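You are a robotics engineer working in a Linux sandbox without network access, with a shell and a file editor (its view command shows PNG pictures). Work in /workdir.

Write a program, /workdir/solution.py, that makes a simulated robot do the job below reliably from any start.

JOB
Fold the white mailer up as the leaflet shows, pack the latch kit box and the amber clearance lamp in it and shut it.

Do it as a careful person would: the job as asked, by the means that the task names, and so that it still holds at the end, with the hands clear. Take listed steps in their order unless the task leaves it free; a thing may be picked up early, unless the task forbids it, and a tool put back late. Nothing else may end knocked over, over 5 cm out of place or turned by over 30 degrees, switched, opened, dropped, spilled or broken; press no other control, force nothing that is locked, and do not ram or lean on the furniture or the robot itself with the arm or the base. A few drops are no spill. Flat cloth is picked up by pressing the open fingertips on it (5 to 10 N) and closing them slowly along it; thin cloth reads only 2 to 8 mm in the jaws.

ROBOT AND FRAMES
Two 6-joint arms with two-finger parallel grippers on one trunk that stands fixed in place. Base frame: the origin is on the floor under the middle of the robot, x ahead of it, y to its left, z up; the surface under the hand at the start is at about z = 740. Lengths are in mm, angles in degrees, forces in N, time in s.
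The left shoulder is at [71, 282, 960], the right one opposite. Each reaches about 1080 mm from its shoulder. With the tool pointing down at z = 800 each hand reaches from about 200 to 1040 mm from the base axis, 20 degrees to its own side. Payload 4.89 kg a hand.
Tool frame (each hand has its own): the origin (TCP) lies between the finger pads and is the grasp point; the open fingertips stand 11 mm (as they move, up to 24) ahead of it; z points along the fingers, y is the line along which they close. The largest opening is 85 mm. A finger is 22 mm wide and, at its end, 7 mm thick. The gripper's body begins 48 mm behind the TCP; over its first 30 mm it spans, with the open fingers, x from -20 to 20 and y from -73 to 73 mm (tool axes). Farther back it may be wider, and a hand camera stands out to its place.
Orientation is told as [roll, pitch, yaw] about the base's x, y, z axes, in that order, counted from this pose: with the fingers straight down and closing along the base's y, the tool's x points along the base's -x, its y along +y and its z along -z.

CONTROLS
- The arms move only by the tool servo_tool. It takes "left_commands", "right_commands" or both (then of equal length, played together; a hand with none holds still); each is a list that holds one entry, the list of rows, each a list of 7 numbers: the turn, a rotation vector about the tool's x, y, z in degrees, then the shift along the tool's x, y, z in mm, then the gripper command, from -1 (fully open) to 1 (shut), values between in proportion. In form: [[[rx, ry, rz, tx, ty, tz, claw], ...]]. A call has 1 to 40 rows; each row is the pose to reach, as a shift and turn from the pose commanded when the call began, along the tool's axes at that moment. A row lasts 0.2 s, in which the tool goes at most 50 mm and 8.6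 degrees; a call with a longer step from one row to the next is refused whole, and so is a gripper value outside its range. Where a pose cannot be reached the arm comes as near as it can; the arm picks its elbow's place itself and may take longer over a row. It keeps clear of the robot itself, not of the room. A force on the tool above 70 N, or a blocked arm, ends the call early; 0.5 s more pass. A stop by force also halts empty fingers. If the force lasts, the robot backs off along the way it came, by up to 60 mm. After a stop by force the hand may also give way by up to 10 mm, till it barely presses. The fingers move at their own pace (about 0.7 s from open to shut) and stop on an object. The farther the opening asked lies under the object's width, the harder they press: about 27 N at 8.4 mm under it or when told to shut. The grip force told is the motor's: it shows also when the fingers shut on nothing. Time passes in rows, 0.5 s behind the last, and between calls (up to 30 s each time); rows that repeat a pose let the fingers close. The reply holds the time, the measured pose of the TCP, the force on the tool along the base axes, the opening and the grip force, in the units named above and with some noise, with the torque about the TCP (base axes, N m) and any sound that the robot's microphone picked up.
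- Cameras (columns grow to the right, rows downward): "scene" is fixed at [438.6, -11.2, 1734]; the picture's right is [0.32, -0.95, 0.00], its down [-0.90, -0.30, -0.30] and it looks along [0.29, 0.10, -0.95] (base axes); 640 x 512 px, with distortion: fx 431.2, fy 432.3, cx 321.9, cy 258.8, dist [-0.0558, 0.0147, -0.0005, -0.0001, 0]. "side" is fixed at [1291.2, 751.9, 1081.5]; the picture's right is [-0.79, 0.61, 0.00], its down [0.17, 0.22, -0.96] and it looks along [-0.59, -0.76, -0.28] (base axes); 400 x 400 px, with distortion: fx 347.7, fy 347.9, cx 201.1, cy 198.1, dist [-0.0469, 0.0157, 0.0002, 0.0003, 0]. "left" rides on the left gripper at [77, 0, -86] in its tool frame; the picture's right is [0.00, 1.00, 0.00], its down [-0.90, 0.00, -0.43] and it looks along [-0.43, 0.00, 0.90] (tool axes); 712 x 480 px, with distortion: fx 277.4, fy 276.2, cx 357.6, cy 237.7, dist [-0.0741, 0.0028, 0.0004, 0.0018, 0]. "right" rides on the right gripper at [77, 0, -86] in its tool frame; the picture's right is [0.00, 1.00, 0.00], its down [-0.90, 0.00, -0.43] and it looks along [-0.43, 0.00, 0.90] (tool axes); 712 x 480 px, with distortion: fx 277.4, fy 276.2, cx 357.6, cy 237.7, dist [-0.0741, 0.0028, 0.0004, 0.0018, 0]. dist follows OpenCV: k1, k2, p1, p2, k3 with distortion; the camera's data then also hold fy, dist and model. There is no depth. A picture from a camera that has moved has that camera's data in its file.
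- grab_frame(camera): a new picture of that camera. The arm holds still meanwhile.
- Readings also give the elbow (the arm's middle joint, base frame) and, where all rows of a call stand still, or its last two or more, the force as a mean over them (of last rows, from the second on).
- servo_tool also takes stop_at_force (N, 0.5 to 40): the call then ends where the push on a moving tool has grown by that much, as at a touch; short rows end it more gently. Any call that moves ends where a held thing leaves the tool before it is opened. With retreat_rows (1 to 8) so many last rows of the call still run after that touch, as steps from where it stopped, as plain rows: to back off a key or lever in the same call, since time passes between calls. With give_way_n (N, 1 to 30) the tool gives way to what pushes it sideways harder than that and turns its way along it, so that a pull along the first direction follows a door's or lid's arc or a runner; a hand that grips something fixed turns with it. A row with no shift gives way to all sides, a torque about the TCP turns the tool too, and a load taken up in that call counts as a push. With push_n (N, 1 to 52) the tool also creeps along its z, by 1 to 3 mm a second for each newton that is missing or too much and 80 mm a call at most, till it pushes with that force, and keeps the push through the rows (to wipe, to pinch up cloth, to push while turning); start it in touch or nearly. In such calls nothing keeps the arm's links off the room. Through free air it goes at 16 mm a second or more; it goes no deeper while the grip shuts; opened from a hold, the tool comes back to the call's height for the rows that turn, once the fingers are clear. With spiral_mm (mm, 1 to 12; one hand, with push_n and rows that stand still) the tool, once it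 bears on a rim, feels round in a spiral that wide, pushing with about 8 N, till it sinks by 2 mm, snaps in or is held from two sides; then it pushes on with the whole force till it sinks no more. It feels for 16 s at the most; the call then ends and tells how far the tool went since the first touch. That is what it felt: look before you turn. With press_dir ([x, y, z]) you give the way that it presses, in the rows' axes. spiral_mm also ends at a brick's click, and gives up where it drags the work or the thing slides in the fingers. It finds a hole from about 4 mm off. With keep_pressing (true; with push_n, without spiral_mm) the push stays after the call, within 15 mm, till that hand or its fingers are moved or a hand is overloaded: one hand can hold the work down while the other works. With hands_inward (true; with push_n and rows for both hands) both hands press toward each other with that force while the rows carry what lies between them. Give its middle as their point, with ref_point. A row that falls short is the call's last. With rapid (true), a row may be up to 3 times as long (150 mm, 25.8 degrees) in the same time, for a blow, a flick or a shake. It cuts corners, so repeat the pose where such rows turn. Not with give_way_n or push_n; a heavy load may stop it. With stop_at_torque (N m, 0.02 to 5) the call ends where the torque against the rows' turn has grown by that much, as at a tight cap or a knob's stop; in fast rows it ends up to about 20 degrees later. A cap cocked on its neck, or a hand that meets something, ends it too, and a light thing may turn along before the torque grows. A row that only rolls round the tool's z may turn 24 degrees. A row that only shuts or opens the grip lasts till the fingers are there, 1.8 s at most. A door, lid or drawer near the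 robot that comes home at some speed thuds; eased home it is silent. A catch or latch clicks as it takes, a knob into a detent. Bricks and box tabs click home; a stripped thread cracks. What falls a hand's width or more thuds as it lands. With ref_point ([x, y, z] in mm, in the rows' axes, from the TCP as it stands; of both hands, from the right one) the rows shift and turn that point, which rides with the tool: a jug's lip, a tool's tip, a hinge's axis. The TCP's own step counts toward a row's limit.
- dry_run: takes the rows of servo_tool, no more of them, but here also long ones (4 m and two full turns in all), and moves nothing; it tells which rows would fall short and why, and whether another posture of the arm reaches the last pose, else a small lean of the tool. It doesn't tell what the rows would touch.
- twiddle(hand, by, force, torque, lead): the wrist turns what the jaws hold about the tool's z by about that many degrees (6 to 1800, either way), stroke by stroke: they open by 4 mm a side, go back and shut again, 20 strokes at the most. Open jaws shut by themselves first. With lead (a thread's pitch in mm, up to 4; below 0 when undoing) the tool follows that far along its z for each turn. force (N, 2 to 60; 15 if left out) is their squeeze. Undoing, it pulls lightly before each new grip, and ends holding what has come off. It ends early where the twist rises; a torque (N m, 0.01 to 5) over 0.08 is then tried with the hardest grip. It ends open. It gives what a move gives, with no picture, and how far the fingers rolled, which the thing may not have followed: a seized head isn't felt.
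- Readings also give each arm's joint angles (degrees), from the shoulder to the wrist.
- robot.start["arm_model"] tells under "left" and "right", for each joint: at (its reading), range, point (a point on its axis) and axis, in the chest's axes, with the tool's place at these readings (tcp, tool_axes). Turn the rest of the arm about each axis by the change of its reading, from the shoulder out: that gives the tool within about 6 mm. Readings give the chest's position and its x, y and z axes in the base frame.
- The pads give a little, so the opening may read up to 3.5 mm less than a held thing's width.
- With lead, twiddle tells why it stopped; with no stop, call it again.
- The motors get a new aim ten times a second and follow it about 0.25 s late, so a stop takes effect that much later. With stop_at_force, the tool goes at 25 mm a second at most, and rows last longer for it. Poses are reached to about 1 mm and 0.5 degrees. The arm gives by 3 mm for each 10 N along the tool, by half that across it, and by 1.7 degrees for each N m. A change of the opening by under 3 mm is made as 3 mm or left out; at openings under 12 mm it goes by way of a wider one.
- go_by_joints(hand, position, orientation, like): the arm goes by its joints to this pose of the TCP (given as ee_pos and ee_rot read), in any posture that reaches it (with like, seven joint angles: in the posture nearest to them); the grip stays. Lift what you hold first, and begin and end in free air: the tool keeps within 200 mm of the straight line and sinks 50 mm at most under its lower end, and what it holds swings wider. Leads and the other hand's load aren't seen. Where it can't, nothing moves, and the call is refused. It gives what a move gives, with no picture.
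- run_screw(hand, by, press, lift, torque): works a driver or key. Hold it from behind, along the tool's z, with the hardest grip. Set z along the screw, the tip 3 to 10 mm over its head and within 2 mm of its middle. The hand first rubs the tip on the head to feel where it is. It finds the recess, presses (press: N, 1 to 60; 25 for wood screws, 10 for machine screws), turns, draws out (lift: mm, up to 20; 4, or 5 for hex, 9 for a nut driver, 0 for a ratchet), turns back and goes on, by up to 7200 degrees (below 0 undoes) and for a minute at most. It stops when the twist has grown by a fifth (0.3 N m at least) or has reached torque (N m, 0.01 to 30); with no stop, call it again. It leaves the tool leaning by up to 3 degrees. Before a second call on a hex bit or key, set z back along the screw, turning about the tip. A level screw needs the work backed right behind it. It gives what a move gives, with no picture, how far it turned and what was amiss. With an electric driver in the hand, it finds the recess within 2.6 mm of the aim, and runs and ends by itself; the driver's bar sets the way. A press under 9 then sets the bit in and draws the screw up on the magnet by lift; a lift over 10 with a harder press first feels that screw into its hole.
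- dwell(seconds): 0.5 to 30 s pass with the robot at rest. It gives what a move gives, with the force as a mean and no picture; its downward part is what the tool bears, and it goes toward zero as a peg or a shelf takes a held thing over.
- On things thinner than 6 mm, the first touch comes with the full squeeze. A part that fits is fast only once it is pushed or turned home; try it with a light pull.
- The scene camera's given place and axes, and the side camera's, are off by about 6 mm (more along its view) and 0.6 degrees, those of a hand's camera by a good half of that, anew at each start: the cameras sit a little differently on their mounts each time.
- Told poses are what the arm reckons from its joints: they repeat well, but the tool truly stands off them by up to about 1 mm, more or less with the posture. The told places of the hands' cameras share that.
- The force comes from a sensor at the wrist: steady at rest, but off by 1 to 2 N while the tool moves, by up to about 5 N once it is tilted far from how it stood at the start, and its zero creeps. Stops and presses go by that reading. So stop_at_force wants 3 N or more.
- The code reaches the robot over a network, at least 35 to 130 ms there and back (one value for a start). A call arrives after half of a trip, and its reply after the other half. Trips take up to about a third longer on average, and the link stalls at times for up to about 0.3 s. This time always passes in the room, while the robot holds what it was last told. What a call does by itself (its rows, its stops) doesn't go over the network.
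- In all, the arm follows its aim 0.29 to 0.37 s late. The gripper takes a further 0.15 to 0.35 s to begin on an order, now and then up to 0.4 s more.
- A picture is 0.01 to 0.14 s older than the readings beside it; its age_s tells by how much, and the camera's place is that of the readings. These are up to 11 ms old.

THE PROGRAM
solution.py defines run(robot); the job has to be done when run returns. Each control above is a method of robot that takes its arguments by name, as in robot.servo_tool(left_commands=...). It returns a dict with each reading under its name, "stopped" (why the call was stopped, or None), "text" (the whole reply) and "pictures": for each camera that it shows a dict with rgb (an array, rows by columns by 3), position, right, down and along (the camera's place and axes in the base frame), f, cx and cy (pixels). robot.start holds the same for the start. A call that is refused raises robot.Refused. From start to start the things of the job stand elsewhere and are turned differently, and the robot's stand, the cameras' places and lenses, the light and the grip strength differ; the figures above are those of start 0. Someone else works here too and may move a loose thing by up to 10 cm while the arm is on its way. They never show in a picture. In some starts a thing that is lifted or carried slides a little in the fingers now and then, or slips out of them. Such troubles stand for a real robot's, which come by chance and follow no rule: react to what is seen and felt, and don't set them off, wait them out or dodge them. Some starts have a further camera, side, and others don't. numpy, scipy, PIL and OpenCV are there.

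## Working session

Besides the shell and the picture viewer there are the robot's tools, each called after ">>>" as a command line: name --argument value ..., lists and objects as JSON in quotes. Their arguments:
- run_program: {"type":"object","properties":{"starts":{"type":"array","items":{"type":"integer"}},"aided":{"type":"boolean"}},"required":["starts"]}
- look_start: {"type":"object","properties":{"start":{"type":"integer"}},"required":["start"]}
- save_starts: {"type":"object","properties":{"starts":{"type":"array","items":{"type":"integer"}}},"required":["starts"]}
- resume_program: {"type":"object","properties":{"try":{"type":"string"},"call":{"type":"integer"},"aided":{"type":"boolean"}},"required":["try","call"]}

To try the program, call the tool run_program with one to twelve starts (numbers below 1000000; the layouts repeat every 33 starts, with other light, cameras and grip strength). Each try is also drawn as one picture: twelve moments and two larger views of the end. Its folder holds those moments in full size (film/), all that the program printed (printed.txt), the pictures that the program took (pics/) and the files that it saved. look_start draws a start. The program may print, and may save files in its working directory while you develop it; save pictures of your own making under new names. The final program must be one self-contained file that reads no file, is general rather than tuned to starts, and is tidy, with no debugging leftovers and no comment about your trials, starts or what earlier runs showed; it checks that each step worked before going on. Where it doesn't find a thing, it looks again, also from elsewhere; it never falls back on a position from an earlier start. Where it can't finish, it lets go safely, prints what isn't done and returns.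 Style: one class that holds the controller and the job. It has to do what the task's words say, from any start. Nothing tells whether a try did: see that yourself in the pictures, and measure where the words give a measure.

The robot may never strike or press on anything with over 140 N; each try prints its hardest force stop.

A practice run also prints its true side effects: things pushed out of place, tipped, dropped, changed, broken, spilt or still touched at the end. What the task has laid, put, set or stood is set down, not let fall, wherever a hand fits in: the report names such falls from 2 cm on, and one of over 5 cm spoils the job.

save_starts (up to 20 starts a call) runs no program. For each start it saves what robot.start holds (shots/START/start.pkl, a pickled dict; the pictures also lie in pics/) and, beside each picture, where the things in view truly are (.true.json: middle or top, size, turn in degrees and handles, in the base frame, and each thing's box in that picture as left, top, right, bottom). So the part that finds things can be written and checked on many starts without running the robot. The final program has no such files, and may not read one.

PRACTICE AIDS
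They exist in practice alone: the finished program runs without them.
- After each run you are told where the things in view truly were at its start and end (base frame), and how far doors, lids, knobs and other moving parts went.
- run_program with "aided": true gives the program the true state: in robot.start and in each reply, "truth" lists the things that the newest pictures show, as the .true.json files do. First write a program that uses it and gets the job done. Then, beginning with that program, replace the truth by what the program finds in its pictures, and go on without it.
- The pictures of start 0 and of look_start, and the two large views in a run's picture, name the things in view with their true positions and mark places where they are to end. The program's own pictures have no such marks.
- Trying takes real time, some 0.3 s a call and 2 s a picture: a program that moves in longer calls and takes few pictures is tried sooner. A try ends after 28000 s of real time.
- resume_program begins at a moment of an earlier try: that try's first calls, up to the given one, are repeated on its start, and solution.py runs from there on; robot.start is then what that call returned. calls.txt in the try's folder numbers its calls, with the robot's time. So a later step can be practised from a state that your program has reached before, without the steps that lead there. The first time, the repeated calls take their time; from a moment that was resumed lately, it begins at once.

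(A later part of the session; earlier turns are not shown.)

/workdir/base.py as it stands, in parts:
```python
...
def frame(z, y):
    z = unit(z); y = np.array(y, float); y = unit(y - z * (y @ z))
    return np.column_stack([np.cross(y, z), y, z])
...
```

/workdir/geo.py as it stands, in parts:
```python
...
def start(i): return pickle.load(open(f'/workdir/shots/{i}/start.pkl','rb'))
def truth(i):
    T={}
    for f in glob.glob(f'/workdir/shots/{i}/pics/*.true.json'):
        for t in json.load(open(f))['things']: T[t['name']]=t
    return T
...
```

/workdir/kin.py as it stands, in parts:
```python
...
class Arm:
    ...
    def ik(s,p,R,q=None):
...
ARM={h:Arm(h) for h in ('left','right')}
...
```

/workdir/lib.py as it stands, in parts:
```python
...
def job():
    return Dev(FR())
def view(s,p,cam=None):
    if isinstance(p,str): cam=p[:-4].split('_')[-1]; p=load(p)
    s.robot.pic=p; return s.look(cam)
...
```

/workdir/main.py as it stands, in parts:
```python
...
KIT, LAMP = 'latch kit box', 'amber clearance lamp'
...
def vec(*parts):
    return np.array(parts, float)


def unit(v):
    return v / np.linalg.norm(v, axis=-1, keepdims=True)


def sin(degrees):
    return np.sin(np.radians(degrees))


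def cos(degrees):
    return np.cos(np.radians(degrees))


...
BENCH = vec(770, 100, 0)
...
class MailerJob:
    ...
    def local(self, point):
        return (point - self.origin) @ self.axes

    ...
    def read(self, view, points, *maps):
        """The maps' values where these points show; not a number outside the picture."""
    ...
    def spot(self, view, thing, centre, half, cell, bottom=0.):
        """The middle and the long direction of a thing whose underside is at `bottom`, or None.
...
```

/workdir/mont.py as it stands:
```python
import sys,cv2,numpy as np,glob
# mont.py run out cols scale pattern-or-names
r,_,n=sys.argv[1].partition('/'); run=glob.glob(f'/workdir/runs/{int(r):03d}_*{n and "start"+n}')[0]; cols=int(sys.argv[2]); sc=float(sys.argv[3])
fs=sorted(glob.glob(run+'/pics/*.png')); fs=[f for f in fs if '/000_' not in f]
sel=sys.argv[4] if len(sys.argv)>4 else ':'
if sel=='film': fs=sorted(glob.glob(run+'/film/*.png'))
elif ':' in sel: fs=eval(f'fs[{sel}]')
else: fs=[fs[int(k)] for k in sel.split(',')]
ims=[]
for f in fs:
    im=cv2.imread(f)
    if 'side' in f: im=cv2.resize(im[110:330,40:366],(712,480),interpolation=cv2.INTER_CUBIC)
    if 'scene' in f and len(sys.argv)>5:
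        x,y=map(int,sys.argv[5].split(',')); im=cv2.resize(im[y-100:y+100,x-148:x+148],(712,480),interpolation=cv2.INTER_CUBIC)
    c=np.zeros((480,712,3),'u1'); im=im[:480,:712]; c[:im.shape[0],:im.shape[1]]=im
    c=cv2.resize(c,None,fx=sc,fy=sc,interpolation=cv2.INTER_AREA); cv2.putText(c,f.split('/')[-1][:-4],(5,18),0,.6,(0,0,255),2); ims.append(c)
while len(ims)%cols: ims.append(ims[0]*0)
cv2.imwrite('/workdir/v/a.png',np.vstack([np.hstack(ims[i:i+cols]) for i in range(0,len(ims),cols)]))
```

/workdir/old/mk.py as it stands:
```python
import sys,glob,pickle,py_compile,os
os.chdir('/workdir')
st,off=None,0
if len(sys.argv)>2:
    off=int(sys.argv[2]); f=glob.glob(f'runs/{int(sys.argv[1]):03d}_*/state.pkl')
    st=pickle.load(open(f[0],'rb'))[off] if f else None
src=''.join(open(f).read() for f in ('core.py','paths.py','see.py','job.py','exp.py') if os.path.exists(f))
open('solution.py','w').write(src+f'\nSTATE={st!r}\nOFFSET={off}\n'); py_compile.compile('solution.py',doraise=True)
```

View /workdir/v/a.png

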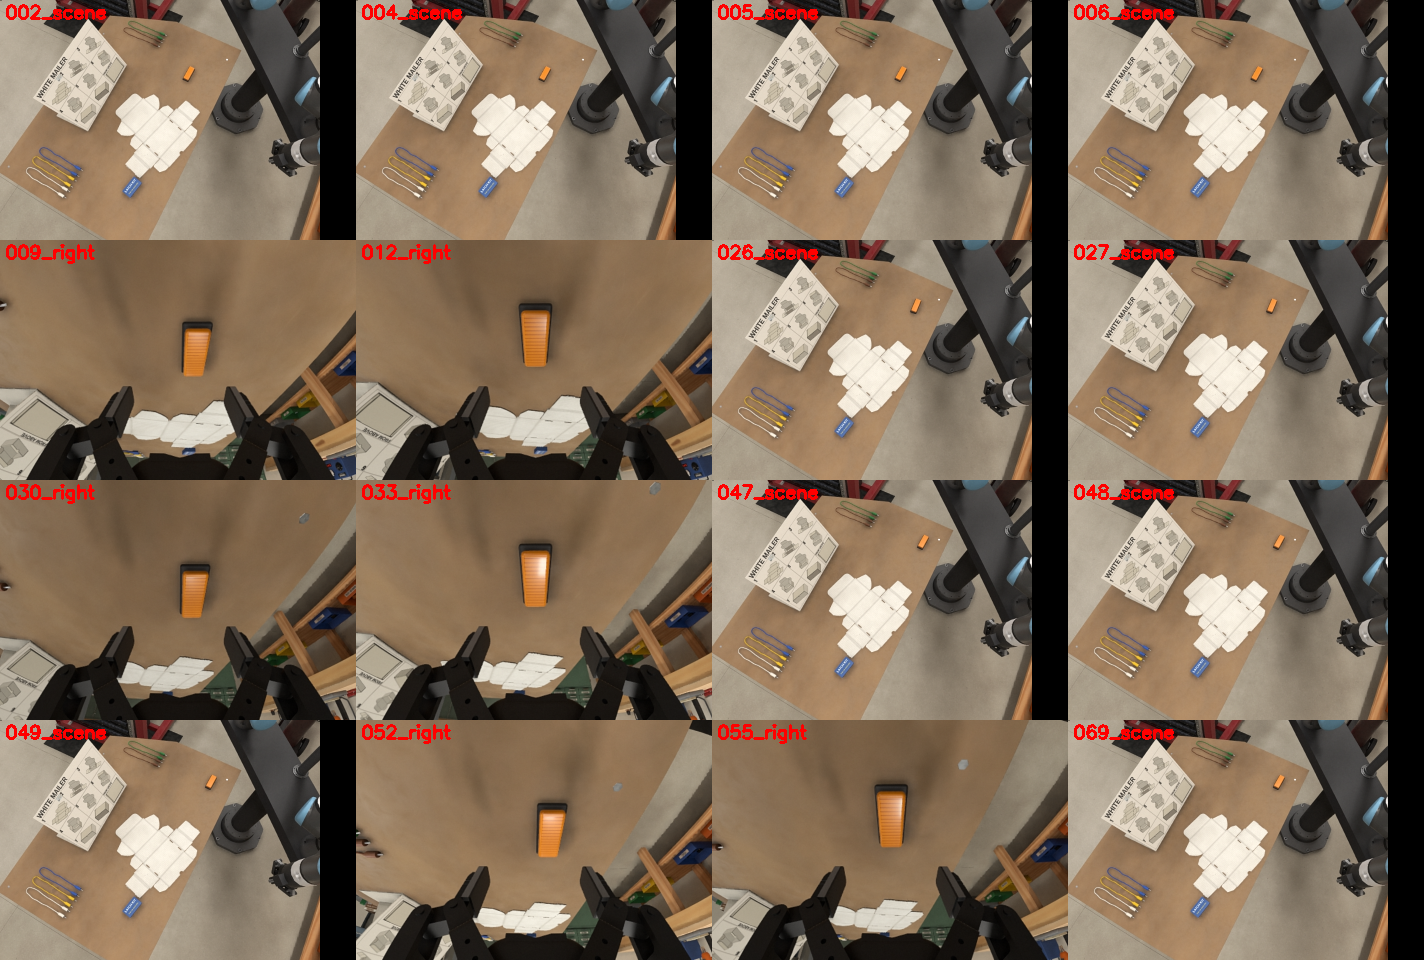

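```bash
cd /workdir && cat lib.py | head -60; ls shots | tr '\n' ' '
```

```text
"""offline use of main.py's vision"""
import pickle,glob,json,numpy as np,cv2
from geo import load,start,truth
STATE=None;OFFSET=0;FIRST=LAST=None;LOOK=LENIENT=False;VERBOSE=True;TRIES=9
exec(open('/workdir/main.py').read()+open('/workdir/dev.py').read())
class FR:
    start=start(0); Refused=ValueError; _n=1
    def grab_frame(s,camera): return {'pictures':{camera:s.pic}}
def job():
    return Dev(FR())
def view(s,p,cam=None):
    if isinstance(p,str): cam=p[:-4].split('_')[-1]; p=load(p)
    s.robot.pic=p; return s.look(cam)
def pix(s,v,P):
    h,w=v['rgb'].shape[:2]; U,V=np.meshgrid(np.arange(w,dtype='f4'),np.arange(h,dtype='f4'))
    u,vv=s.read(dict(v,U=U,V=V),P[None],'U','V'); return np.c_[u[0],vv[0]]
def draw(s,v,folds=None,reach=2,k=1.3):
    im=cv2.resize(np.ascontiguousarray(v['rgb'][:480,:,::-1]),None,fx=k,fy=k)
    found=s.match(v,folds or s.folds,reach)[0][1]
    read=s.read; every=[]
    s.read=lambda v,P,*m:(every.append(P[:,25]),read(v,P,*m))[1]; s.match(v,folds or s.folds,reach); del s.read
    for P,col in ((every[0] if every else [],(0,0,255)),(found,(0,255,0))):
      if len(P):
        for q in pix(s,v,P):
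          if np.isfinite(q).all(): cv2.circle(im,tuple(np.int32((q+.5)*k*16-8)),16,col,-1,cv2.LINE_AA,4)
    c=np.zeros((int(480*k),int(712*k)+1,3),'u1'); c[:im.shape[0],:im.shape[1]]=im[:c.shape[0],:c.shape[1]]; return c
def sheet(ims,cols,f='/workdir/v/a.png'):
    ims=list(ims)
    while len(ims)%cols: ims.append(ims[0]*0)
    cv2.imwrite(f,np.vstack([np.hstack(ims[i:i+cols]) for i in range(0,len(ims),cols)]))
0 1 10 11 12 13 14 15 16 17 18 19 2 20 21 22 23 24 25 26 27 28 29 3 30 31 32 4 5 6 7 8 9 
```

```bash
cd /workdir && cat > t12.py <<'E'
from lib import *
import os
def est(p):
    s=job(); s.origin=vec(0,0,740); s.yaw=0.; v=view(s,p,'scene') if not isinstance(p,str) else view(s,p)
    r=s.spot(v,LAMP,s.local(BENCH),560,2.); return r and r[0][:2]
for f in ('002','026','047','069','091','113'): print(f,est(f'runs/073_start2091/pics/{f}_scene.png'))
E_=[]
for i in range(33):
    e=est(start(i)['pictures']['scene']); t=truth(i)[LAMP]['centre'][:2]
    if e is not None: E_.append(e-t)
print(np.round(np.linalg.norm(E_,axis=1)), np.std(E_,0))
E
python3 t12.py; ls runs/073_start2332/pics | tail -50 | grep png | tr '\n' ' '; python3 mont.py 73/2332 4 0.5 -16:
```

```text
   blob amber clearance lamp [84.  35.9]
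002 [541. -97.]
   blob amber clearance lamp [86.4 34.7]
026 [ 444.9 -119.9]
   blob amber clearance lamp [85.4 35.9]
047 [ 396.5 -131.5]
   blob amber clearance lamp [85.4 35.9]
069 [ 396.5 -131.5]
   blob amber clearance lamp [85.4 35.9]
091 [ 396.5 -131.5]
   blob amber clearance lamp [85.4 35.9]
113 [ 396.5 -131.5]
   blob amber clearance lamp [88.1 36. ]
   blob amber clearance lamp [87.3 37. ]
   blob amber clearance lamp [85.7 35.1]
   blob amber clearance lamp [87.8 37.2]
   blob amber clearance lamp [85.5 33.9]
   blob amber clearance lamp [86.1 34.2]
   blob amber clearance lamp [85.4 34.5]
   blob amber clearance lamp [83.2 34.8]
   blob amber clearance lamp [86.  35.6]
   blob amber clearance lamp [84.  34.5]
   blob amber clearance lamp [87.  36.1]
   blob amber clearance lamp [85.7 36.6]
   blob amber clearance lamp [88.3 35.9]
   blob amber clearance lamp [85.3 36.6]
   blob amber clearance lamp [84.4 35.2]
   blob amber clearance lamp [85.7 33.9]
   blob amber clearance lamp [86.9 35.9]
   blob amber clearance lamp [84.2 36.5]
   blob amber clearance lamp [86.9 34.5]
   blob amber clearance lamp [88.4 37. ]
   blob amber clearance lamp [86.1 36.6]
   blob amber clearance lamp [86.  35.5]
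   blob amber clearance lamp [87.7 35.5]
   blob amber clearance lamp [86.7 36.5]
   blob amber clearance lamp [87.9 36.7]
   blob amber clearance lamp [85.7 35.6]
   blob amber clearance lamp [86.9 35.9]
   blob amber clearance lamp [86.9 35.9]
   blob amber clearance lamp [88.  36.4]
   blob amber clearance lamp [84.7 35.8]
   blob amber clearance lamp [86.7 37.1]
   blob amber clearance lamp [83.4 35.1]
   blob amber clearance lamp [86.7 37. ]
[ 7.  6.  1. 11. 18.  9.  2. 12.  7. 12.  6. 11.  3.  4.  6.  5. 20. 11.  4. 15. 18. 12. 13. 16.  8. 15.  8. 15. 13.  9.  9.  5.  3.] [6.8 8.2]
387_right.png 388_scene.png 398_left.png 399_right.png 400_scene.png 409_left.png 410_right.png 411_scene.png 422_left.png 423_right.png 424_scene.png 425_left.png 426_right.png 427_scene.png 430_scene.png 440_left.png 459_scene.png 461_scene.png 472_left.png 492_scene.png 494_scene.png 513_scene.png 515_scene.png 534_scene.png 536_scene.png 
```

View /workdir/v/a.png

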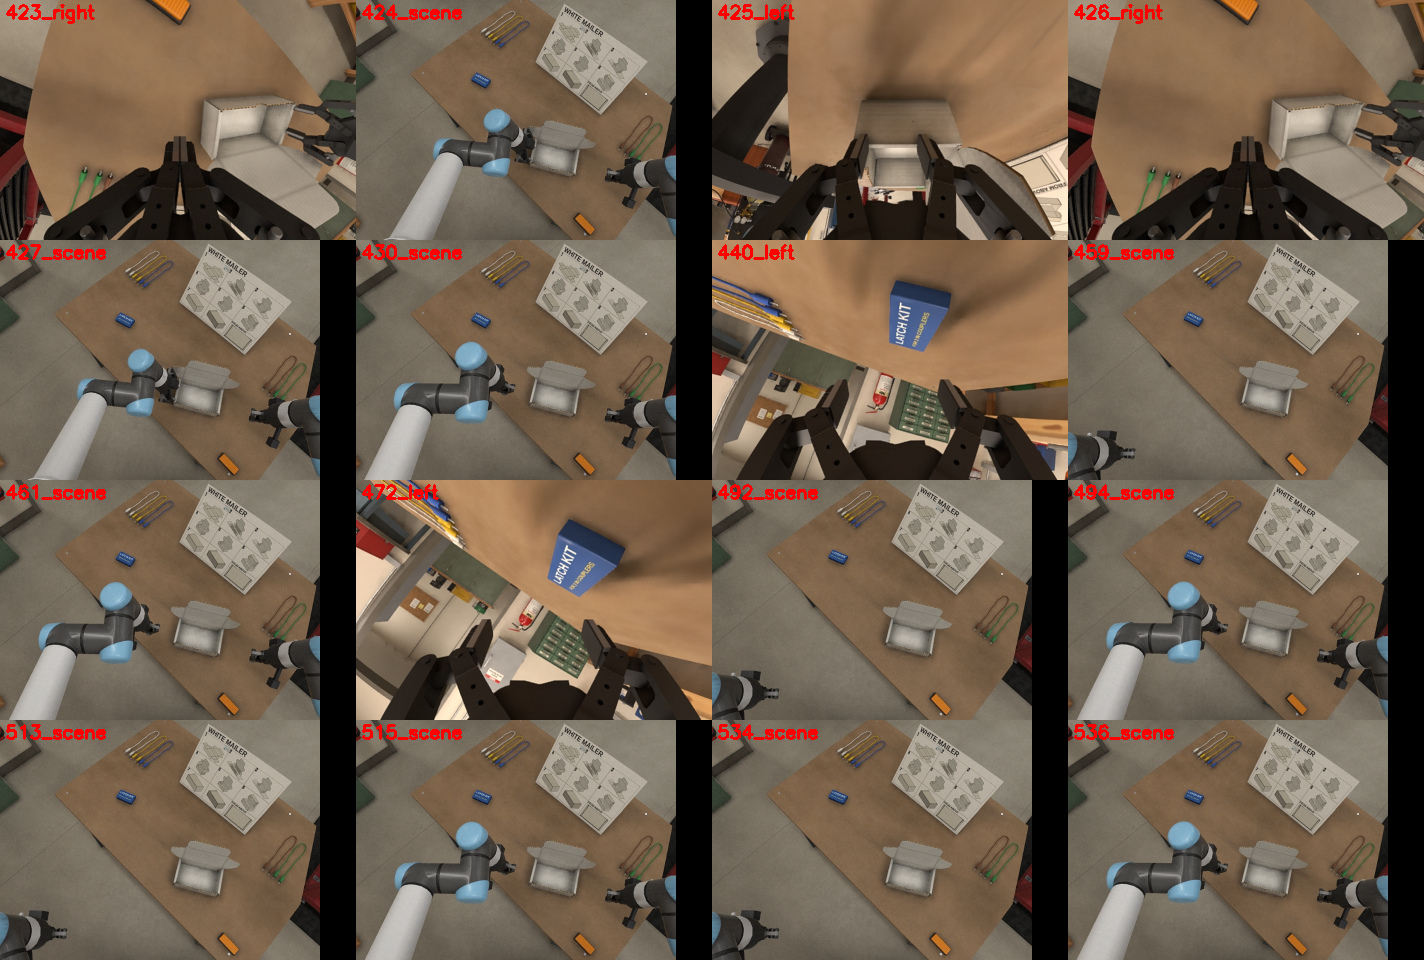

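```bash
cd /workdir && cat > t13.py <<'E'
from kin import *
h='left'
for tilt in (0,20,30,45,50,60):
    out=[]
    for y in (250,350,450):
        best=0
        for x in range(800,1250,5):
            d=unit([x-60,y-420,0]); z=d*np.sin(np.radians(tilt))+[0,0,-np.cos(np.radians(tilt))]
            R=frame(z,np.cross([0,0,1],d)); q,e=ARM[h].ik(np.array([x,y,765])-z*24,R)
            if e<1 and q[2]>8: best=x
        out.append(best)
    print(tilt,out)
from geo import truth
print([ (i,*np.round(truth(i)['latch kit box']['centre'][:2]).astype(int).tolist(),round(truth(i)['latch kit box']['yaw'])) for i in range(33)])
E
python3 t13.py; python3 - <<'E'
import re
L=open('/workdir/runs/073_start2162/calls.txt').read().splitlines()
# print sequence compactly
s=''
for l in L:
    n,t,_,k=l.split()[:4]
    s+={'servo_tool':'.','grab_frame':'G','dry_run':'d','dwell':'W'}[k]
    if k=='dwell': s+=f'[{n}@{t}]'
print(s)
E
ls runs/073_start2162/pics/*scene.png | sed 's/.*\///;s/_scene.png//' | tr '\n' ' '
```

```text
0 [965, 975, 980]
20 [1055, 1065, 1065]
30 [1090, 1100, 1100]
45 [1125, 1135, 1140]
50 [1130, 1145, 1145]
60 [1135, 1150, 1150]
[(0, 972, 298, -121), (1, 954, 309, -145), (2, 983, 348, -110), (3, 957, 312, -142), (4, 953, 398, -111), (5, 987, 317, -139), (6, 1086, 353, -144), (7, 979, 327, -140), (8, 968, 330, -109), (9, 977, 331, -115), (10, 1018, 298, -148), (11, 1018, 354, -152), (12, 985, 411, -145), (13, 948, 314, -164), (14, 1010, 292, -147), (15, 980, 306, -155), (16, 1002, 395, -148), (17, 996, 307, -130), (18, 980, 383, -102), (19, 1010, 289, -127), (20, 967, 336, -128), (21, 989, 316, -115), (22, 1063, 346, -121), (23, 1011, 291, -169), (24, 1020, 395, -154), (25, 999, 272, -107), (26, 1024, 371, -128), (27, 951, 308, -173), (28, 1004, 306, -152), (29, 1018, 436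, -141), (30, 1088, 366, -167), (31, 968, 301, -153), (32, 988, 311, -121)]
.G.GGGd.Gd.........G.G...................G..................G.G.GG.GG.GG.GGG.......GGG...........................GGG...W[120@201.3]..GGG..GGG.......GGG.....................d..d...G..GGG.......GGG....................GGG..GGG........GGG...W[227@388.6]..GGG..W[235@415.8]..GGG..W[243@438.7]..GGG...GGG........GGG..W[268@484.3]..GGG..W[276@506.9]..GGG..GGG..GGG.................GGG....W[316@577.6]....GGG........GGG...........GGGGGG...GGG........GGG...............GGG..GGG.........GGG....W[408@718.6]....GGG........GGG..........GGGGGG..G.d.Gd.....GGG......GGG..GGG........GGG............GGG.G.d.Gd.....GGG......GGG..GGG........GGG..W[541@919.6]..GGG...GGG.........GGG..W[567@964.7]..GGG....W[577@991.9]....GGG...W[588@1026.2]...GGG....GGG........GGG.....................GGG.d..d..
000 002 004 005 006 023 025 050 074 076 091 102 138 150 156 166 198 203 213 238 243 254 264 273 281 287 298 306 314 319 324 344 357 368 382 385 391 402 420 425 437 449 460 473 476 479 492 501 506 517 532 534 547 556 561 572 580 586 598 606 618 628 635 646 670 
```

```bash
cd /workdir && for r in 017 027 032 048 061; do for d in runs/${r}_*; do f=$d/dev.txt; [ -f $f ] || f=$d/printed.txt; grep -q "passed its limit" $f && { echo "== $d"; grep -B4 -A3 -m1 "passed its limit" $f | cut -c1-190; }; done; done 2>/dev/null | head -60; python3 mk.py to="raise the front"
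```

```text
== runs/017_start0
!! None ['right hand out of reach, approached as far as the arm can: row 19 (row 19: joint 6 at its end (1 is at the shoulder); short by 6.0 mm and 4.0 degrees)']
10 0.0 l [-25.9  26.9   4.8] F[ 1.4 -3.2 36.1] g0.0 r [-10.7  47.8  43.6] F[ 0.4 -0.2  1.7] g0.0 #117
  up r [-3.1 41.3 50.9] F[ 0.2 -0.8  2. ] g0.0 #118
    Bwall=52 LBear=-1 RBear=-1 RLwing=1 (array([-0.6,  1.3,  1. ]), -98.0, 0)
!! stopped in row 5 (left hand): the force on the tool passed its limit at 100 N (the readings are from after the stop) (hand on the other arm); the commanded pose is now the measured one []
10 -0.0 l [-42.4  22.2   6.4] F[ 0.1  0.4 -0.1] g0.0 r [41.5 58.2 45.3] F[ 0.2 -1.2  2.6] g0.0 #148
  up r [41.1 61.4 56.9] F[-0.3 -0.2  1.5] g0.0 #149
    Bwall=56 LBear=-1 RBear=-1 RLwing=1 (array([-16.1,  -3. ,   1. ]), -98.0, 0)
== runs/027_start0
ear r [63.8 27.4 35.6] F[ 6.8 -4.6  6.4] g0.0 #114
    Bwall=126 LBear=-13 LFear=-11 lid=-2 RFear=-11 RLwing=3 (array([ -3.7, -13.3,   1. ]), -99.0, 0)
    LBear=-13 LFear=-11 RBear=8 RFear=-11 RLwing=1 (array([ -3.6, -14.3,   2. ]), -99.0, 0)
free l [-186.2   -1.3    2.9] F[-2.4  0.2 20.7] g0.0 r [138.5  25.2  43.4] F[-1.2 -0.4  2.5] g0.0 #121
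!! stopped in row 4 (right hand): the force on the tool passed its limit at 70 N (the readings are from after the stop); the commanded pose is now the measured one []
Traceback (most recent call last):
== runs/032_start0
    Fwall=88 LBear=87 LFear=87 LIwall=92 LLwing=1 LOwall=61 LWtop=12 RBear=87 RFear=85 (array([0.2, 0. , 1. ]), -96.0, 0)
top 65.0 l [-78.7 -19.7  68.1] F[-1.4 -0.4  0.7] g0.0 #199
    Fwall=88 LBear=87 LFear=87 LIwall=103 LLwing=1 LOwall=64 LWtop=12 RBear=87 RFear=85 (array([0.2, 0. , 1. ]), -96.0, 0)
    Fwall=88 LBear=87 LFear=86 LIwall=99 LLwing=1 LOwall=46 LWtop=8 RBear=87 RFear=85 (array([0.2, 0. , 1. ]), -96.0, 0)
!! stopped in row 15 (left hand): the force on the tool passed its limit at 73 N (the readings are from after the stop); the commanded pose is now the measured one []
Traceback (most recent call last):
== runs/048_start16
== bend the front wall #131 t=238
   held l [-45.  -15.9  10.1] F[-0.1 -6.9 30.9] g0.0 
   edge -4.2 -0.0
   edge l [-45.7 -13.7   9.9] F[-0.2 -2.1 28.8] g0.0 r [ -23.4 -119.5    0.2] F[  1.7 -10.2  -0.6] g0.0 
   !! stopped in row 8 (left hand): the force on the tool passed its limit at 70 N (the readings are from after the stop); the commanded pose is now the measured one
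Trouble: stopped in row 8 (left hand): the force on the tool passed its limit at 70 N (the readings are from after the stop); the commanded pose is now the measured one
   at play:235 < move:242 < break_crease:712 < break_front_wall:762 < safely:1102
   trouble l [-46.2 -11.9  10.7] F[-2.9 -1.9  1.9] g0.0 r [ -22.6 -114.3   18.5] F[-0.3 -0.2 -0.3] g0.0 
== runs/061_start11
   over l [-97.  -13.9  62.1] F[-1.  -1.1 21.9] g53.6 r [119.9 -20.5 112.7] F[-0.4 -0.4 -0.2] g0.0 
   outer l [-97.4 -13.9  62. ] F[-2.4 -0.8 21.8] g53.6 r [ 98.4 -20.1  55.7] F[-0.1 -0.7 -1.2] g0.0 
   top l [-97.  -13.9  62. ] F[-1.7 -0.6 21.2] g53.1 r [ 77.8 -20.6  68.2] F[0.7 0.1 0.2] g0.0 
   open l [-97.  -13.9  62. ] F[-1.4 -0.6 21.4] g53.6 r [ 76.8 -20.5  70.3] F[ 0.9 -0.2 -0.2] g62.4 
   !! stopped in row 5 (right hand): the force on the tool passed its limit at 72 N (the readings are from after the stop); the commanded pose is now the measured one
Trouble: stopped in row 5 (right hand): the force on the tool passed its limit at 72 N (the readings are from after the stop); the commanded pose is now the measured one
   at play:237 < move:244 < work:248 < roll_side:882 < safely:1159
   trouble l [-97.9 -14.2  63. ] F[-1.3 -1.   5.8] g50.9 r [ 87.4 -20.2  57.4] F[ 4.7 -4.   7.9] g32.8 
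== runs/061_start12
   shut l [-95.1 -14.3  60.6] F[-5.9  2.5 19.6] g54.9 r [ 92.2 -19.3  55.5] F[13.7 -6.3 50.9] g27.9 
   !! stopped in row 4 (right hand): the held thing left the tool; the commanded pose is now the measured one
   !! stopped in row 6 (right hand): the held thing left the tool; the commanded pose is now the measured one
   !! stopped in row 6 (right hand): the held thing left the tool; the commanded pose is now the measured one
   !! stopped in row 6 (right hand): the force on the tool passed its limit at 70 N (the readings are from after the stop); the commanded pose is now the measured one
Trouble: stopped in row 6 (right hand): the force on the tool passed its limit at 70 N (the readings are from after the stop); the commanded pose is now the measured one
   at play:237 < move:244 < work:248 < roll_side:886 < safely:1159
   trouble l [-97.9 -12.7  61.8] F[-0.5 -2.3  8.8] g52.7 r [ 92.8 -17.3  46.3] F[-0.3  0.3  0.2] g34.4 
== runs/061_start9
   scan right outer wall: 9.9 lead -138 true None RIwall=46/87 RWtop=55/93
  FAILED roll_side (1,)
   under l [-98.4 -11.5  61.2] F[-1.2 -0.9 25.7] g52.4 r [205.1 -20.    7.4] F[ 2.5 -0.5  1.2] g0.0 
   over l [-98.3 -11.5  61.2] F[-1.4 -1.2 25.7] g52.4 r [120.  -20.2 112.3] F[ 3.3 -0.7  1.1] g0.0 
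   !! stopped in row 8 (left hand): the force on the tool passed its limit at 70 N (the readings are from after the stop); the commanded pose is now the measured one
```

>>> run_program --starts '[2162]' --aided true

```text
start 2162: the program ran to its end; ended at 367 s after 211 calls; force stops 0; side effects: ml box left inner is still touched; picture: runs/074_start2162/film.png
truly, at the start (base frame, mm): white mailer middle [779.0, 101.0, 741.0], turned -128.0 degrees; latch kit box middle [996.0, 307.0, 749.0], turned -130.0 degrees; white mailer inside top [782.0, 99.0, 743.0], turned -128.0 degrees; amber clearance lamp middle [526.0, -97.0, 749.0], turned -139.0 degrees; brown bullet plug middle [656.0, -372.0, 746.0], turned 45.0 degrees; white mailer left front ear middle [782.0, 242.0, 741.0], turned to -0.0 degrees (shut 90.0, open 0.0); brown bullet plug middle [634.0, -395.0, 746.0], turned 45.0 degrees; green bullet plug middle [617.0, -411.0, 746.0], turned 45.0 degrees; green bullet plug middle [595.0, -434.0, 746.0], turned 45.0 degrees; white mailer front wall middle [712.0, 153.0, 741.0], turned to 0.0 degrees (shut 90.0, open 0.0); white mailer right inner wall middle [660.0, -52.0, 741.0], turned to 0.0 degrees (shut 90.0, open 0.0); white mailer left wall top middle [877.0, 227.0, 741.0], turned to 0.0 degrees (shut 90.0, open 0.0); white mailer left inner wall middle [898.0, 254.0, 741.0], turned to 0.0 degrees (shut 90.0, open 0.0); white mailer left outer wall middle [855.0, 200.0, 741.0], turned to -0.0 degrees (shut 90.0, open 0.0); brown test lead middle [734.0, -473.0, 742.0]; white mailer right wall top middle [681.0, -25.0, 741.0], turned to 0.0 degrees (shut 90.0, open 0.0)
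truly, at the end (base frame, mm): white mailer middle [680.0, 23.0, 742.0], turned -106.0 degrees; latch kit box middle [996.0, 307.0, 749.0], turned -130.0 degrees; white mailer inside top [684.0, 22.0, 743.0], turned -106.0 degrees; amber clearance lamp middle [428.0, -95.0, 749.0], turned -138.0 degrees; white mailer left inner wall middle [732.0, 210.0, 741.0], turned to 0.7 degrees (shut 90.0, open 0.0); white mailer left wall top middle [723.0, 177.0, 741.0], turned to -0.7 degrees (shut 90.0, open 0.0); white mailer left outer wall middle [714.0, 144.0, 742.0], turned to -0.0 degrees (shut 90.0, open 0.0); white mailer left front ear middle [651.0, 148.0, 771.0], turned to -16.1 degrees (shut 90.0, open 0.0); white mailer left back ear middle [771.0, 114.0, 771.0], turned to -22.1 degrees (shut 90.0, open 0.0); white mailer left lid wing middle [769.0, 107.0, 857.0], turned to 0.1 degrees (shut 90.0, open 0.0); white mailer right front ear middle [590.0, -69.0, 771.0], turned to -16.1 degrees (shut 90.0, open 0.0); white mailer right lid wing middle [712.0, -95.0, 857.0], turned to 1.3 degrees (shut 90.0, open 0.0); white mailer right inner wall middle [627.0, -164.0, 742.0], turned to -0.0 degrees (shut 90.0, open 0.0); white mailer right wall top middle [636.0, -131.0, 742.0], turned to 0.0 degrees (shut 90.0, open 0.0); white mailer right outer wall middle [646.0, -97.0, 742.0], turned to 0.0 degrees (shut 90.0, open 0.0); white mailer front wall middle [627.0, 38.0, 773.0], turned to 88.7 degrees (shut 90.0, open 0.0)
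truly, parts that move: white mailer left front ear turns from 90 (shut) to 0 (open) degrees: -0 at the start, -35.2 to 0.2 on the way, -16.1 at the end; white mailer front wall turns from 90 (shut) to 0 (open) degrees: 0 at the start, 0 to 150.4 on the way, 88.7 at the end; white mailer right inner wall turns from 90 (shut) to 0 (open) degrees: 0 at the start, 0 to 0 on the way, -0 at the end; white mailer left wall top turns from 90 (shut) to 0 (open) degrees: 0 at the start, -0.7 to 0.2 on the way, -0.7 at the end; white mailer left inner wall turns from 90 (shut) to 0 (open) degrees: 0 at the start, 0 to 0.7 on the way, 0.7 at the end; white mailer left outer wall turns from 90 (shut) to 0 (open) degrees: -0 at the start, -0 to 1.9 on the way, -0 at the end; white mailer right wall top turns from 90 (shut) to 0 (open) degrees: 0 at the start, 0 to 0 on the way, 0 at the end; white mailer right front ear turns from 90 (shut) to 0 (open) degrees: -0 at the start, -35.2 to 0.1 on the way, -16.1 at the end
  FAILED break_front_wall ()
The mailer is folded, packed and shut.
```

```bash
cd /workdir && cut -c1-200 runs/074_start2162/dev.txt | tail -32; echo; for d in runs/06[3-9]_*; do [ -f $d/dev.txt ] && { echo "== $d"; sed -n '/== bend the front wall/,/== raise the front/p' $d/dev.txt | grep -E "held|edge|arc|scan|FAIL" | cut -c1-150; }; done | head -120
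```

```text
== check the cameras #61 t=94
   fit [674.1  18.2] -106.8 moved [-1.9 -0.  -0. ] n 381/0 sd 0.27 
   fit [673.1  23.4] -107.4 moved [-2.6  1.5 -0.6] n 2245/0 sd 0.13 ERR [-0.4  0.1] 0.1
   mounts [-1.21, -0.34, 2.19, -0.22, 0.29, -0.28] [-0.19, 0.38, -4.6, -0.32, -0.03, -0.33] [-0.16, 2.87, -6.22, -0.08, -0.04, 0.59] 739.9375451945974
== raise the back wall #72 t=108
   held r [40.9 87.6  9. ] F[ 1.9 -6.8 23.2] g0.0 
   edge -3.1 -0.1 0.0
   edge l [ -35.6 -120.3    0.5] F[-2.  -6.7 -0.2] g0.0 r [40.8 88.7  8.8] F[ 3.4 -2.8 22.5] g0.0 
   arc l [-35.2 -40.3 143.2] F[-0.5 -4.7  4.2] g0.0 r [40.8 90.3  8.9] F[ 1.6  1.  21.2] g0.0 
   scan back wall: 20.0 lead 154 true 19.2 
   over l [  0.3 -44.1   7. ] F[ 0.1  0.1 21.3] g0.0 r [50.2 15.4 31.7] F[ 2.3 10.  26. ] g0.0 
   scan back wall: 90.0 lead 223 true 89.6 
== bend the front wall #126 t=215
   held l [-45.7 -16.4  10.4] F[ 1.9 -8.  31. ] g0.0 
   edge -4.2 0.0 0.0
   edge l [-45.9 -14.8  10.5] F[ 1.2 -3.7 29.2] g0.0 r [ -22.6 -119.6    0.1] F[-0.3 -8.2  0.9] g0.0 
   arc l [-46.3 -13.6  10.3] F[ 1.1  0.9 27.6] g0.0 r [-22.7 -85.2  51.7] F[-0.3 -0.7 -0.1] g0.0 
   fit [677.5  23.3] -106.5 moved [-0.8  3.9  0.6] n 450/2 sd 0.25 ERR [-0.5  0. ] 0.1
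   scan front wall: 0.0 lead -256 true 0.1 Fwall=0/26
   scan front wall: 0.0 lead -334 true 0.1 Fwall=0/26
  FAILED break_front_wall ()
   edge -3.0 0.1 0.0
   edge l [-45.9 -16.8  10.3] F[ 1.   1.5 27.4] g0.0 r [ -23.4 -120.7    0.6] F[  0.5 -10.7  -0.4] g0.0 
   arc l [-46.  -16.4  10.3] F[ 0.8  2.9 26.8] g0.0 r [-23.1 -89.   54.2] F[ 1.7 -7.9  5.8] g0.0 
   scan front wall: 27.5 lead 216 true 26.9 
== raise the front wall #186 t=314
   held l [-183.8    0.6    6.4] F[ 3.9 -3.2 27.3] g69.3 
   over l [-184.     0.7    6.4] F[ 2.8 -1.4 26.1] g69.3 r [-50.1 -14.9  30.3] F[ 4.3 -9.2 23. ] g0.0 
   fit [680.   23.3] -105.5 moved [-0.2  2.7  0.6] n 571/2 sd 0.22 ERR [-0.2  0.2] 0.3
   scan front wall: 87.5 lead 172 true 88.7 
The mailer is folded, packed and shut.
== END #211 t=367

== runs/063_start11
== runs/064_start11
== runs/065_start11
== runs/066_start12
   held l [-45.  -15.8  10. ] F[ 2.9 -7.5 35.1] g0.0 
   edge -3.2 0.1 0.0
   edge l [-45.6 -14.4   9.9] F[ 2.2 -1.2 32.9] g0.0 r [ -23.5 -119.9    0.3] F[-0.  -9.3 -0.1] g0.0 
   arc l [-45.8 -13.4  10. ] F[ 1.9  1.5 32.2] g0.0 r [-23.3 -89.1  53.5] F[ 1.  -8.3  5.6] g0.0 
   scan front wall: 27.5 lead 215 true 26.3 
== runs/066_start13
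   held l [-44.5 -16.1  10.2] F[ 1.4 -9.3 32.6] g0.0 
   edge -4.2 0.0 0.0
   edge l [-44.7 -13.2  10. ] F[-0.7 -1.7 29.9] g0.0 r [ -22.9 -119.1   -0.1] F[  1.6 -11.6   1.6] g0.0 
   arc l [-44.7 -12.7  10. ] F[-0.8  0.5 29.1] g0.0 r [-23.  -88.1  53.1] F[ 2.  -8.8  6. ] g0.0 
   scan front wall: 25.0 lead 158 true 26.0 
== runs/066_start18
   held l [-44.7 -16.1   9.9] F[ 1.8 -7.2 31.7] g0.0 
   edge -4.3 0.2 0.0
   edge l [-45.4 -13.9  10.1] F[ 0.5  0.2 29.2] g0.0 r [ -22.3 -119.2    0.4] F[  1.1 -10.7   1.2] g0.0 
   arc l [-45.9 -13.1  10.1] F[ 0.   3.4 28.3] g0.0 r [-22.6 -88.3  53.6] F[ 2.  -7.4  5.1] g0.0 
   scan front wall: 25.0 lead 202 true 25.5 
== runs/066_start19
   held l [-45.6 -15.7  11. ] F[  1.4 -10.2  33.1] g0.0 
   edge -3.7 0.9 0.0
   edge l [-46.2 -13.9  11.2] F[ 0.8 -3.7 31.2] g0.0 r [ -23.2 -120.2    0.8] F[ 0.2 -9.6  2.1] g0.0 
   arc l [-46.2 -12.8  11.2] F[ 0.4 -0.3 30.3] g0.0 r [-23.2 -89.2  54.3] F[ 0.4 -7.4  5.6] g0.0 
   scan front wall: 25.0 lead 162 true 26.0 
== runs/066_start21
   held l [-45.6 -15.6   9.6] F[-0.4 -6.7 28.6] g0.0 
   edge -4.3 0.4 0.0
   edge l [-45.9 -13.4   9.6] F[-0.7  1.1 25.6] g0.0 r [ -22.8 -119.4    0.6] F[ 1.5 -9.4 -0.2] g0.0 
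   arc l [-46.2 -12.4   9.5] F[-1.   4.6 24.7] g0.0 r [-22.7 -87.5  54.1] F[ 2.4 -6.9  6.7] g0.0 
   scan front wall: 27.5 lead 174 true 26.4 
== runs/066_start24
   held l [-45.5 -15.8   9.9] F[  5.6 -10.4  33.2] g0.0 
   edge -4.1 -0.1 0.0
   edge l [-46.  -13.8   9.8] F[ 5.4 -2.8 30.7] g0.0 r [ -21.9 -119.2   -0. ] F[ -0.1 -10.9   0.6] g0.0 
   arc l [-46.4 -12.8  10.1] F[ 4.5 -0.3 30.2] g0.0 r [-22.3 -88.5  53.3] F[ 4.3 -8.9  6.9] g0.0 
   scan front wall: 27.5 lead 177 true 26.2 
== runs/066_start25
   held l [-45.5 -16.2  10.2] F[ 0.7 -8.8 33.4] g0.0 
   edge -1.6 -0.3 0.0
   edge l [-45.8 -14.5  10.3] F[ 0.5 -2.6 31.2] g0.0 r [ -22.8 -121.7   -0.2] F[  0.6 -12.2   2.7] g0.0 
   arc l [-45.8 -13.3  10.4] F[ 0.6  0.4 30.3] g0.0 r [-22.7 -90.8  52.7] F[ 1.5 -8.2  5.9] g0.0 
   scan front wall: 25.0 lead 152 true 26.0 
== runs/066_start9
   held l [-44.8 -16.3   9.9] F[  1.6 -11.   33.6] g0.0 
   edge -4.2 0.1 0.0
   edge l [-45.3 -14.3  10. ] F[ 1.2 -3.6 32. ] g0.0 r [ -23.1 -119.5    0.1] F[  0.5 -11.3   0.6] g0.0 
   arc l [-45.3 -13.1   9.8] F[ 0.8 -0.1 30.9] g0.0 r [-22.8 -87.8  53.4] F[ 3.5 -8.5  6.7] g0.0 
   scan front wall: 25.0 lead 212 true 26.4 
== runs/067_start26
== runs/067_start27
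== runs/067_start28
== runs/069_start1023
   held l [-44.9 -16.6  10.2] F[ 1.  -8.2 29.8] g0.0 
   edge -3.2 -0.3 0.0
   edge l [-45.4 -14.1  10.2] F[ 0.4 -1.4 27.5] g0.0 r [ -22.3 -119.8   -0. ] F[ -0.3 -10.6  -0.4] g0.0 
   arc l [-45.7 -13.2  10.3] F[ 0.2  0.7 26.5] g0.0 r [-22.5 -88.8  53.3] F[ 1.7 -8.8  4.3] g0.0 
   scan front wall: 25.0 lead 144 true 26.0 
== runs/069_start1058
   held l [-45.3 -15.7  10.5] F[ 0.7 -8.7 35.3] g0.0 
   edge -3.3 -0.4 0.0
   edge l [-46.  -13.7  10.6] F[ 1.4  0.1 31.6] g0.0 r [ -22.3 -119.2   -0.4] F[  1.5 -12.4   1.8] g0.0 
   arc l [-46.  -13.2  10.6] F[ 1.3  1.9 31.2] g0.0 r [-22.5 -88.5  53.2] F[ 1.6 -8.6  6.7] g0.0 
   scan front wall: 25.0 lead 177 true 26.4 
== runs/069_start1093
   held l [-45.3 -15.9   9.8] F[ 1.3 -6.8 31.1] g0.0 
   edge -3.3 -0.1 0.0
   edge l [-45.7 -14.6   9.8] F[ 0.1 -2.2 29.7] g0.0 r [ -22.1 -119.8   -0.2] F[ 0.5 -9.2  2.9] g0.0 
   arc l [-46.  -13.6   9.9] F[ 0.3  1.3 28.5] g0.0 r [-22.  -89.5  52.6] F[ 2.6 -9.   6.3] g0.0 
   scan front wall: 25.0 lead 178 true 25.4 
== runs/069_start1127
   held l [-44.9 -15.2  10.3] F[ 1.2 -8.9 26.8] g0.0 
   edge -3.1 -0.3 0.0
   edge l [-45.5 -13.   10.3] F[ 0.1 -2.1 24.5] g0.0 r [ -22.7 -120.5   -0.3] F[  1.  -13.    4.2] g0.0 
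   arc l [-45.6 -12.1  10.4] F[-0.1  1.  23.7] g0.0 r [-22.6 -89.4  53.2] F[ 3.1 -9.3  8. ] g0.0 
   scan front wall: 25.0 lead 209 true 26.3 
== runs/069_start1161
   held l [-44.6 -17.    9.8] F[ 1.  -9.6 30.1] g0.0 
   edge -4.5 0.1 0.0
   edge l [-44.9 -14.9   9.9] F[ 1.  -3.2 28.5] g0.0 r [ -22.7 -119.     0.3] F[-1.  -9.4  1.6] g0.0 
   arc l [-45. -14.  10.] F[ 0.7 -0.1 27. ] g0.0 r [-22.7 -87.8  53.4] F[ 2.9 -7.9  5.8] g0.0 
   scan front wall: 27.5 lead 219 true 26.2 
== runs/069_start1196
   held l [-44.7 -15.3  10.3] F[ 1.1 -8.6 33. ] g0.0 
   edge -3.4 0.0 0.0
   edge l [-44.7 -13.4  10.5] F[ 1.6 -3.6 30.8] g0.0 r [ -22.7 -119.8    0.2] F[ 1.3 -8.6 -1.3] g0.0 
   arc l [-44.9 -12.5  10.2] F[ 2.4  0.7 29.8] g0.0 r [-22.4 -88.3  53.8] F[ 2.2 -6.9  5. ] g0.0 
   scan front wall: 27.5 lead 166 true 26.2 
== runs/069_start1231
   held l [-45.  -16.5  10.3] F[ 3.1 -6.2 34.1] g0.0 
Trouble: the finger does not find the edge of the card
  FAILED break_front_wall ()
   held l [-45.6 -16.5  10.5] F[ 2.7 -6.6 34.1] g0.0 
   edge -5.4 -0.5 0.0
   edge l [-46.2 -14.2  10.4] F[ 0.8  0.8 31. ] g0.0 r [ -23.5 -118.3    0.2] F[  0.2 -11.2   0. ] g0.0 
   arc l [-46.2 -13.6  10.4] F[-0.   2.  30.4] g0.0 r [-23.8 -86.2  54.3] F[ 1.6 -6.9  3.8] g0.0 
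   scan front wall: 27.5 lead 236 true 27.1 
== runs/069_start1269
   held l [-45.6 -15.    9.9] F[  2.8 -10.1  29.7] g0.0 
   edge -3.9 0.2 0.0
   edge l [-46.  -13.3  10. ] F[ 2.3 -4.  27.6] g0.0 r [ -22.4 -119.7    0.3] F[-0.4 -9.3  1.1] g0.0 
   arc l [-46.3 -12.2  10. ] F[ 1.6 -0.  26.4] g0.0 r [-23.  -88.4  53.7] F[ 2.1 -7.3  3.8] g0.0 
   scan front wall: 27.5 lead 177 true 26.5 
== runs/069_start511
   held l [-44.7 -15.3  10.4] F[ 4.2 -9.6 35.7] g0.0 
   edge -2.2 0.0 0.0
   edge l [-45.  -14.3  10.4] F[ 3.7 -5.5 34.4] g0.0 r [ -22.7 -121.6    0. ] F[ 0.9 -8.9  0.9] g0.0 
   arc l [-45.2 -13.6  10.4] F[ 3.  -1.7 33.1] g0.0 r [-22.5 -90.4  53.2] F[ 1.8 -7.4  4.8] g0.0 
   scan front wall: 25.0 lead 215 true 25.9 
== runs/069_start60
   held l [-45.2 -16.4  10. ] F[  1.1 -10.   29.4] g0.0 
   edge -2.9 0.1 0.0
   edge l [-45.5 -14.8   9.9] F[ 0.3 -4.3 27.4] g0.0 r [ -22.9 -120.6    0.6] F[ 1.4 -9.1  0.1] g0.0 
   arc l [-46.  -13.5  10. ] F[-0.2 -0.5 26. ] g0.0 r [-22.9 -89.6  53.2] F[ 1.4 -8.7  5.9] g0.0 
   scan front wall: 25.0 lead 192 true 25.7 
```

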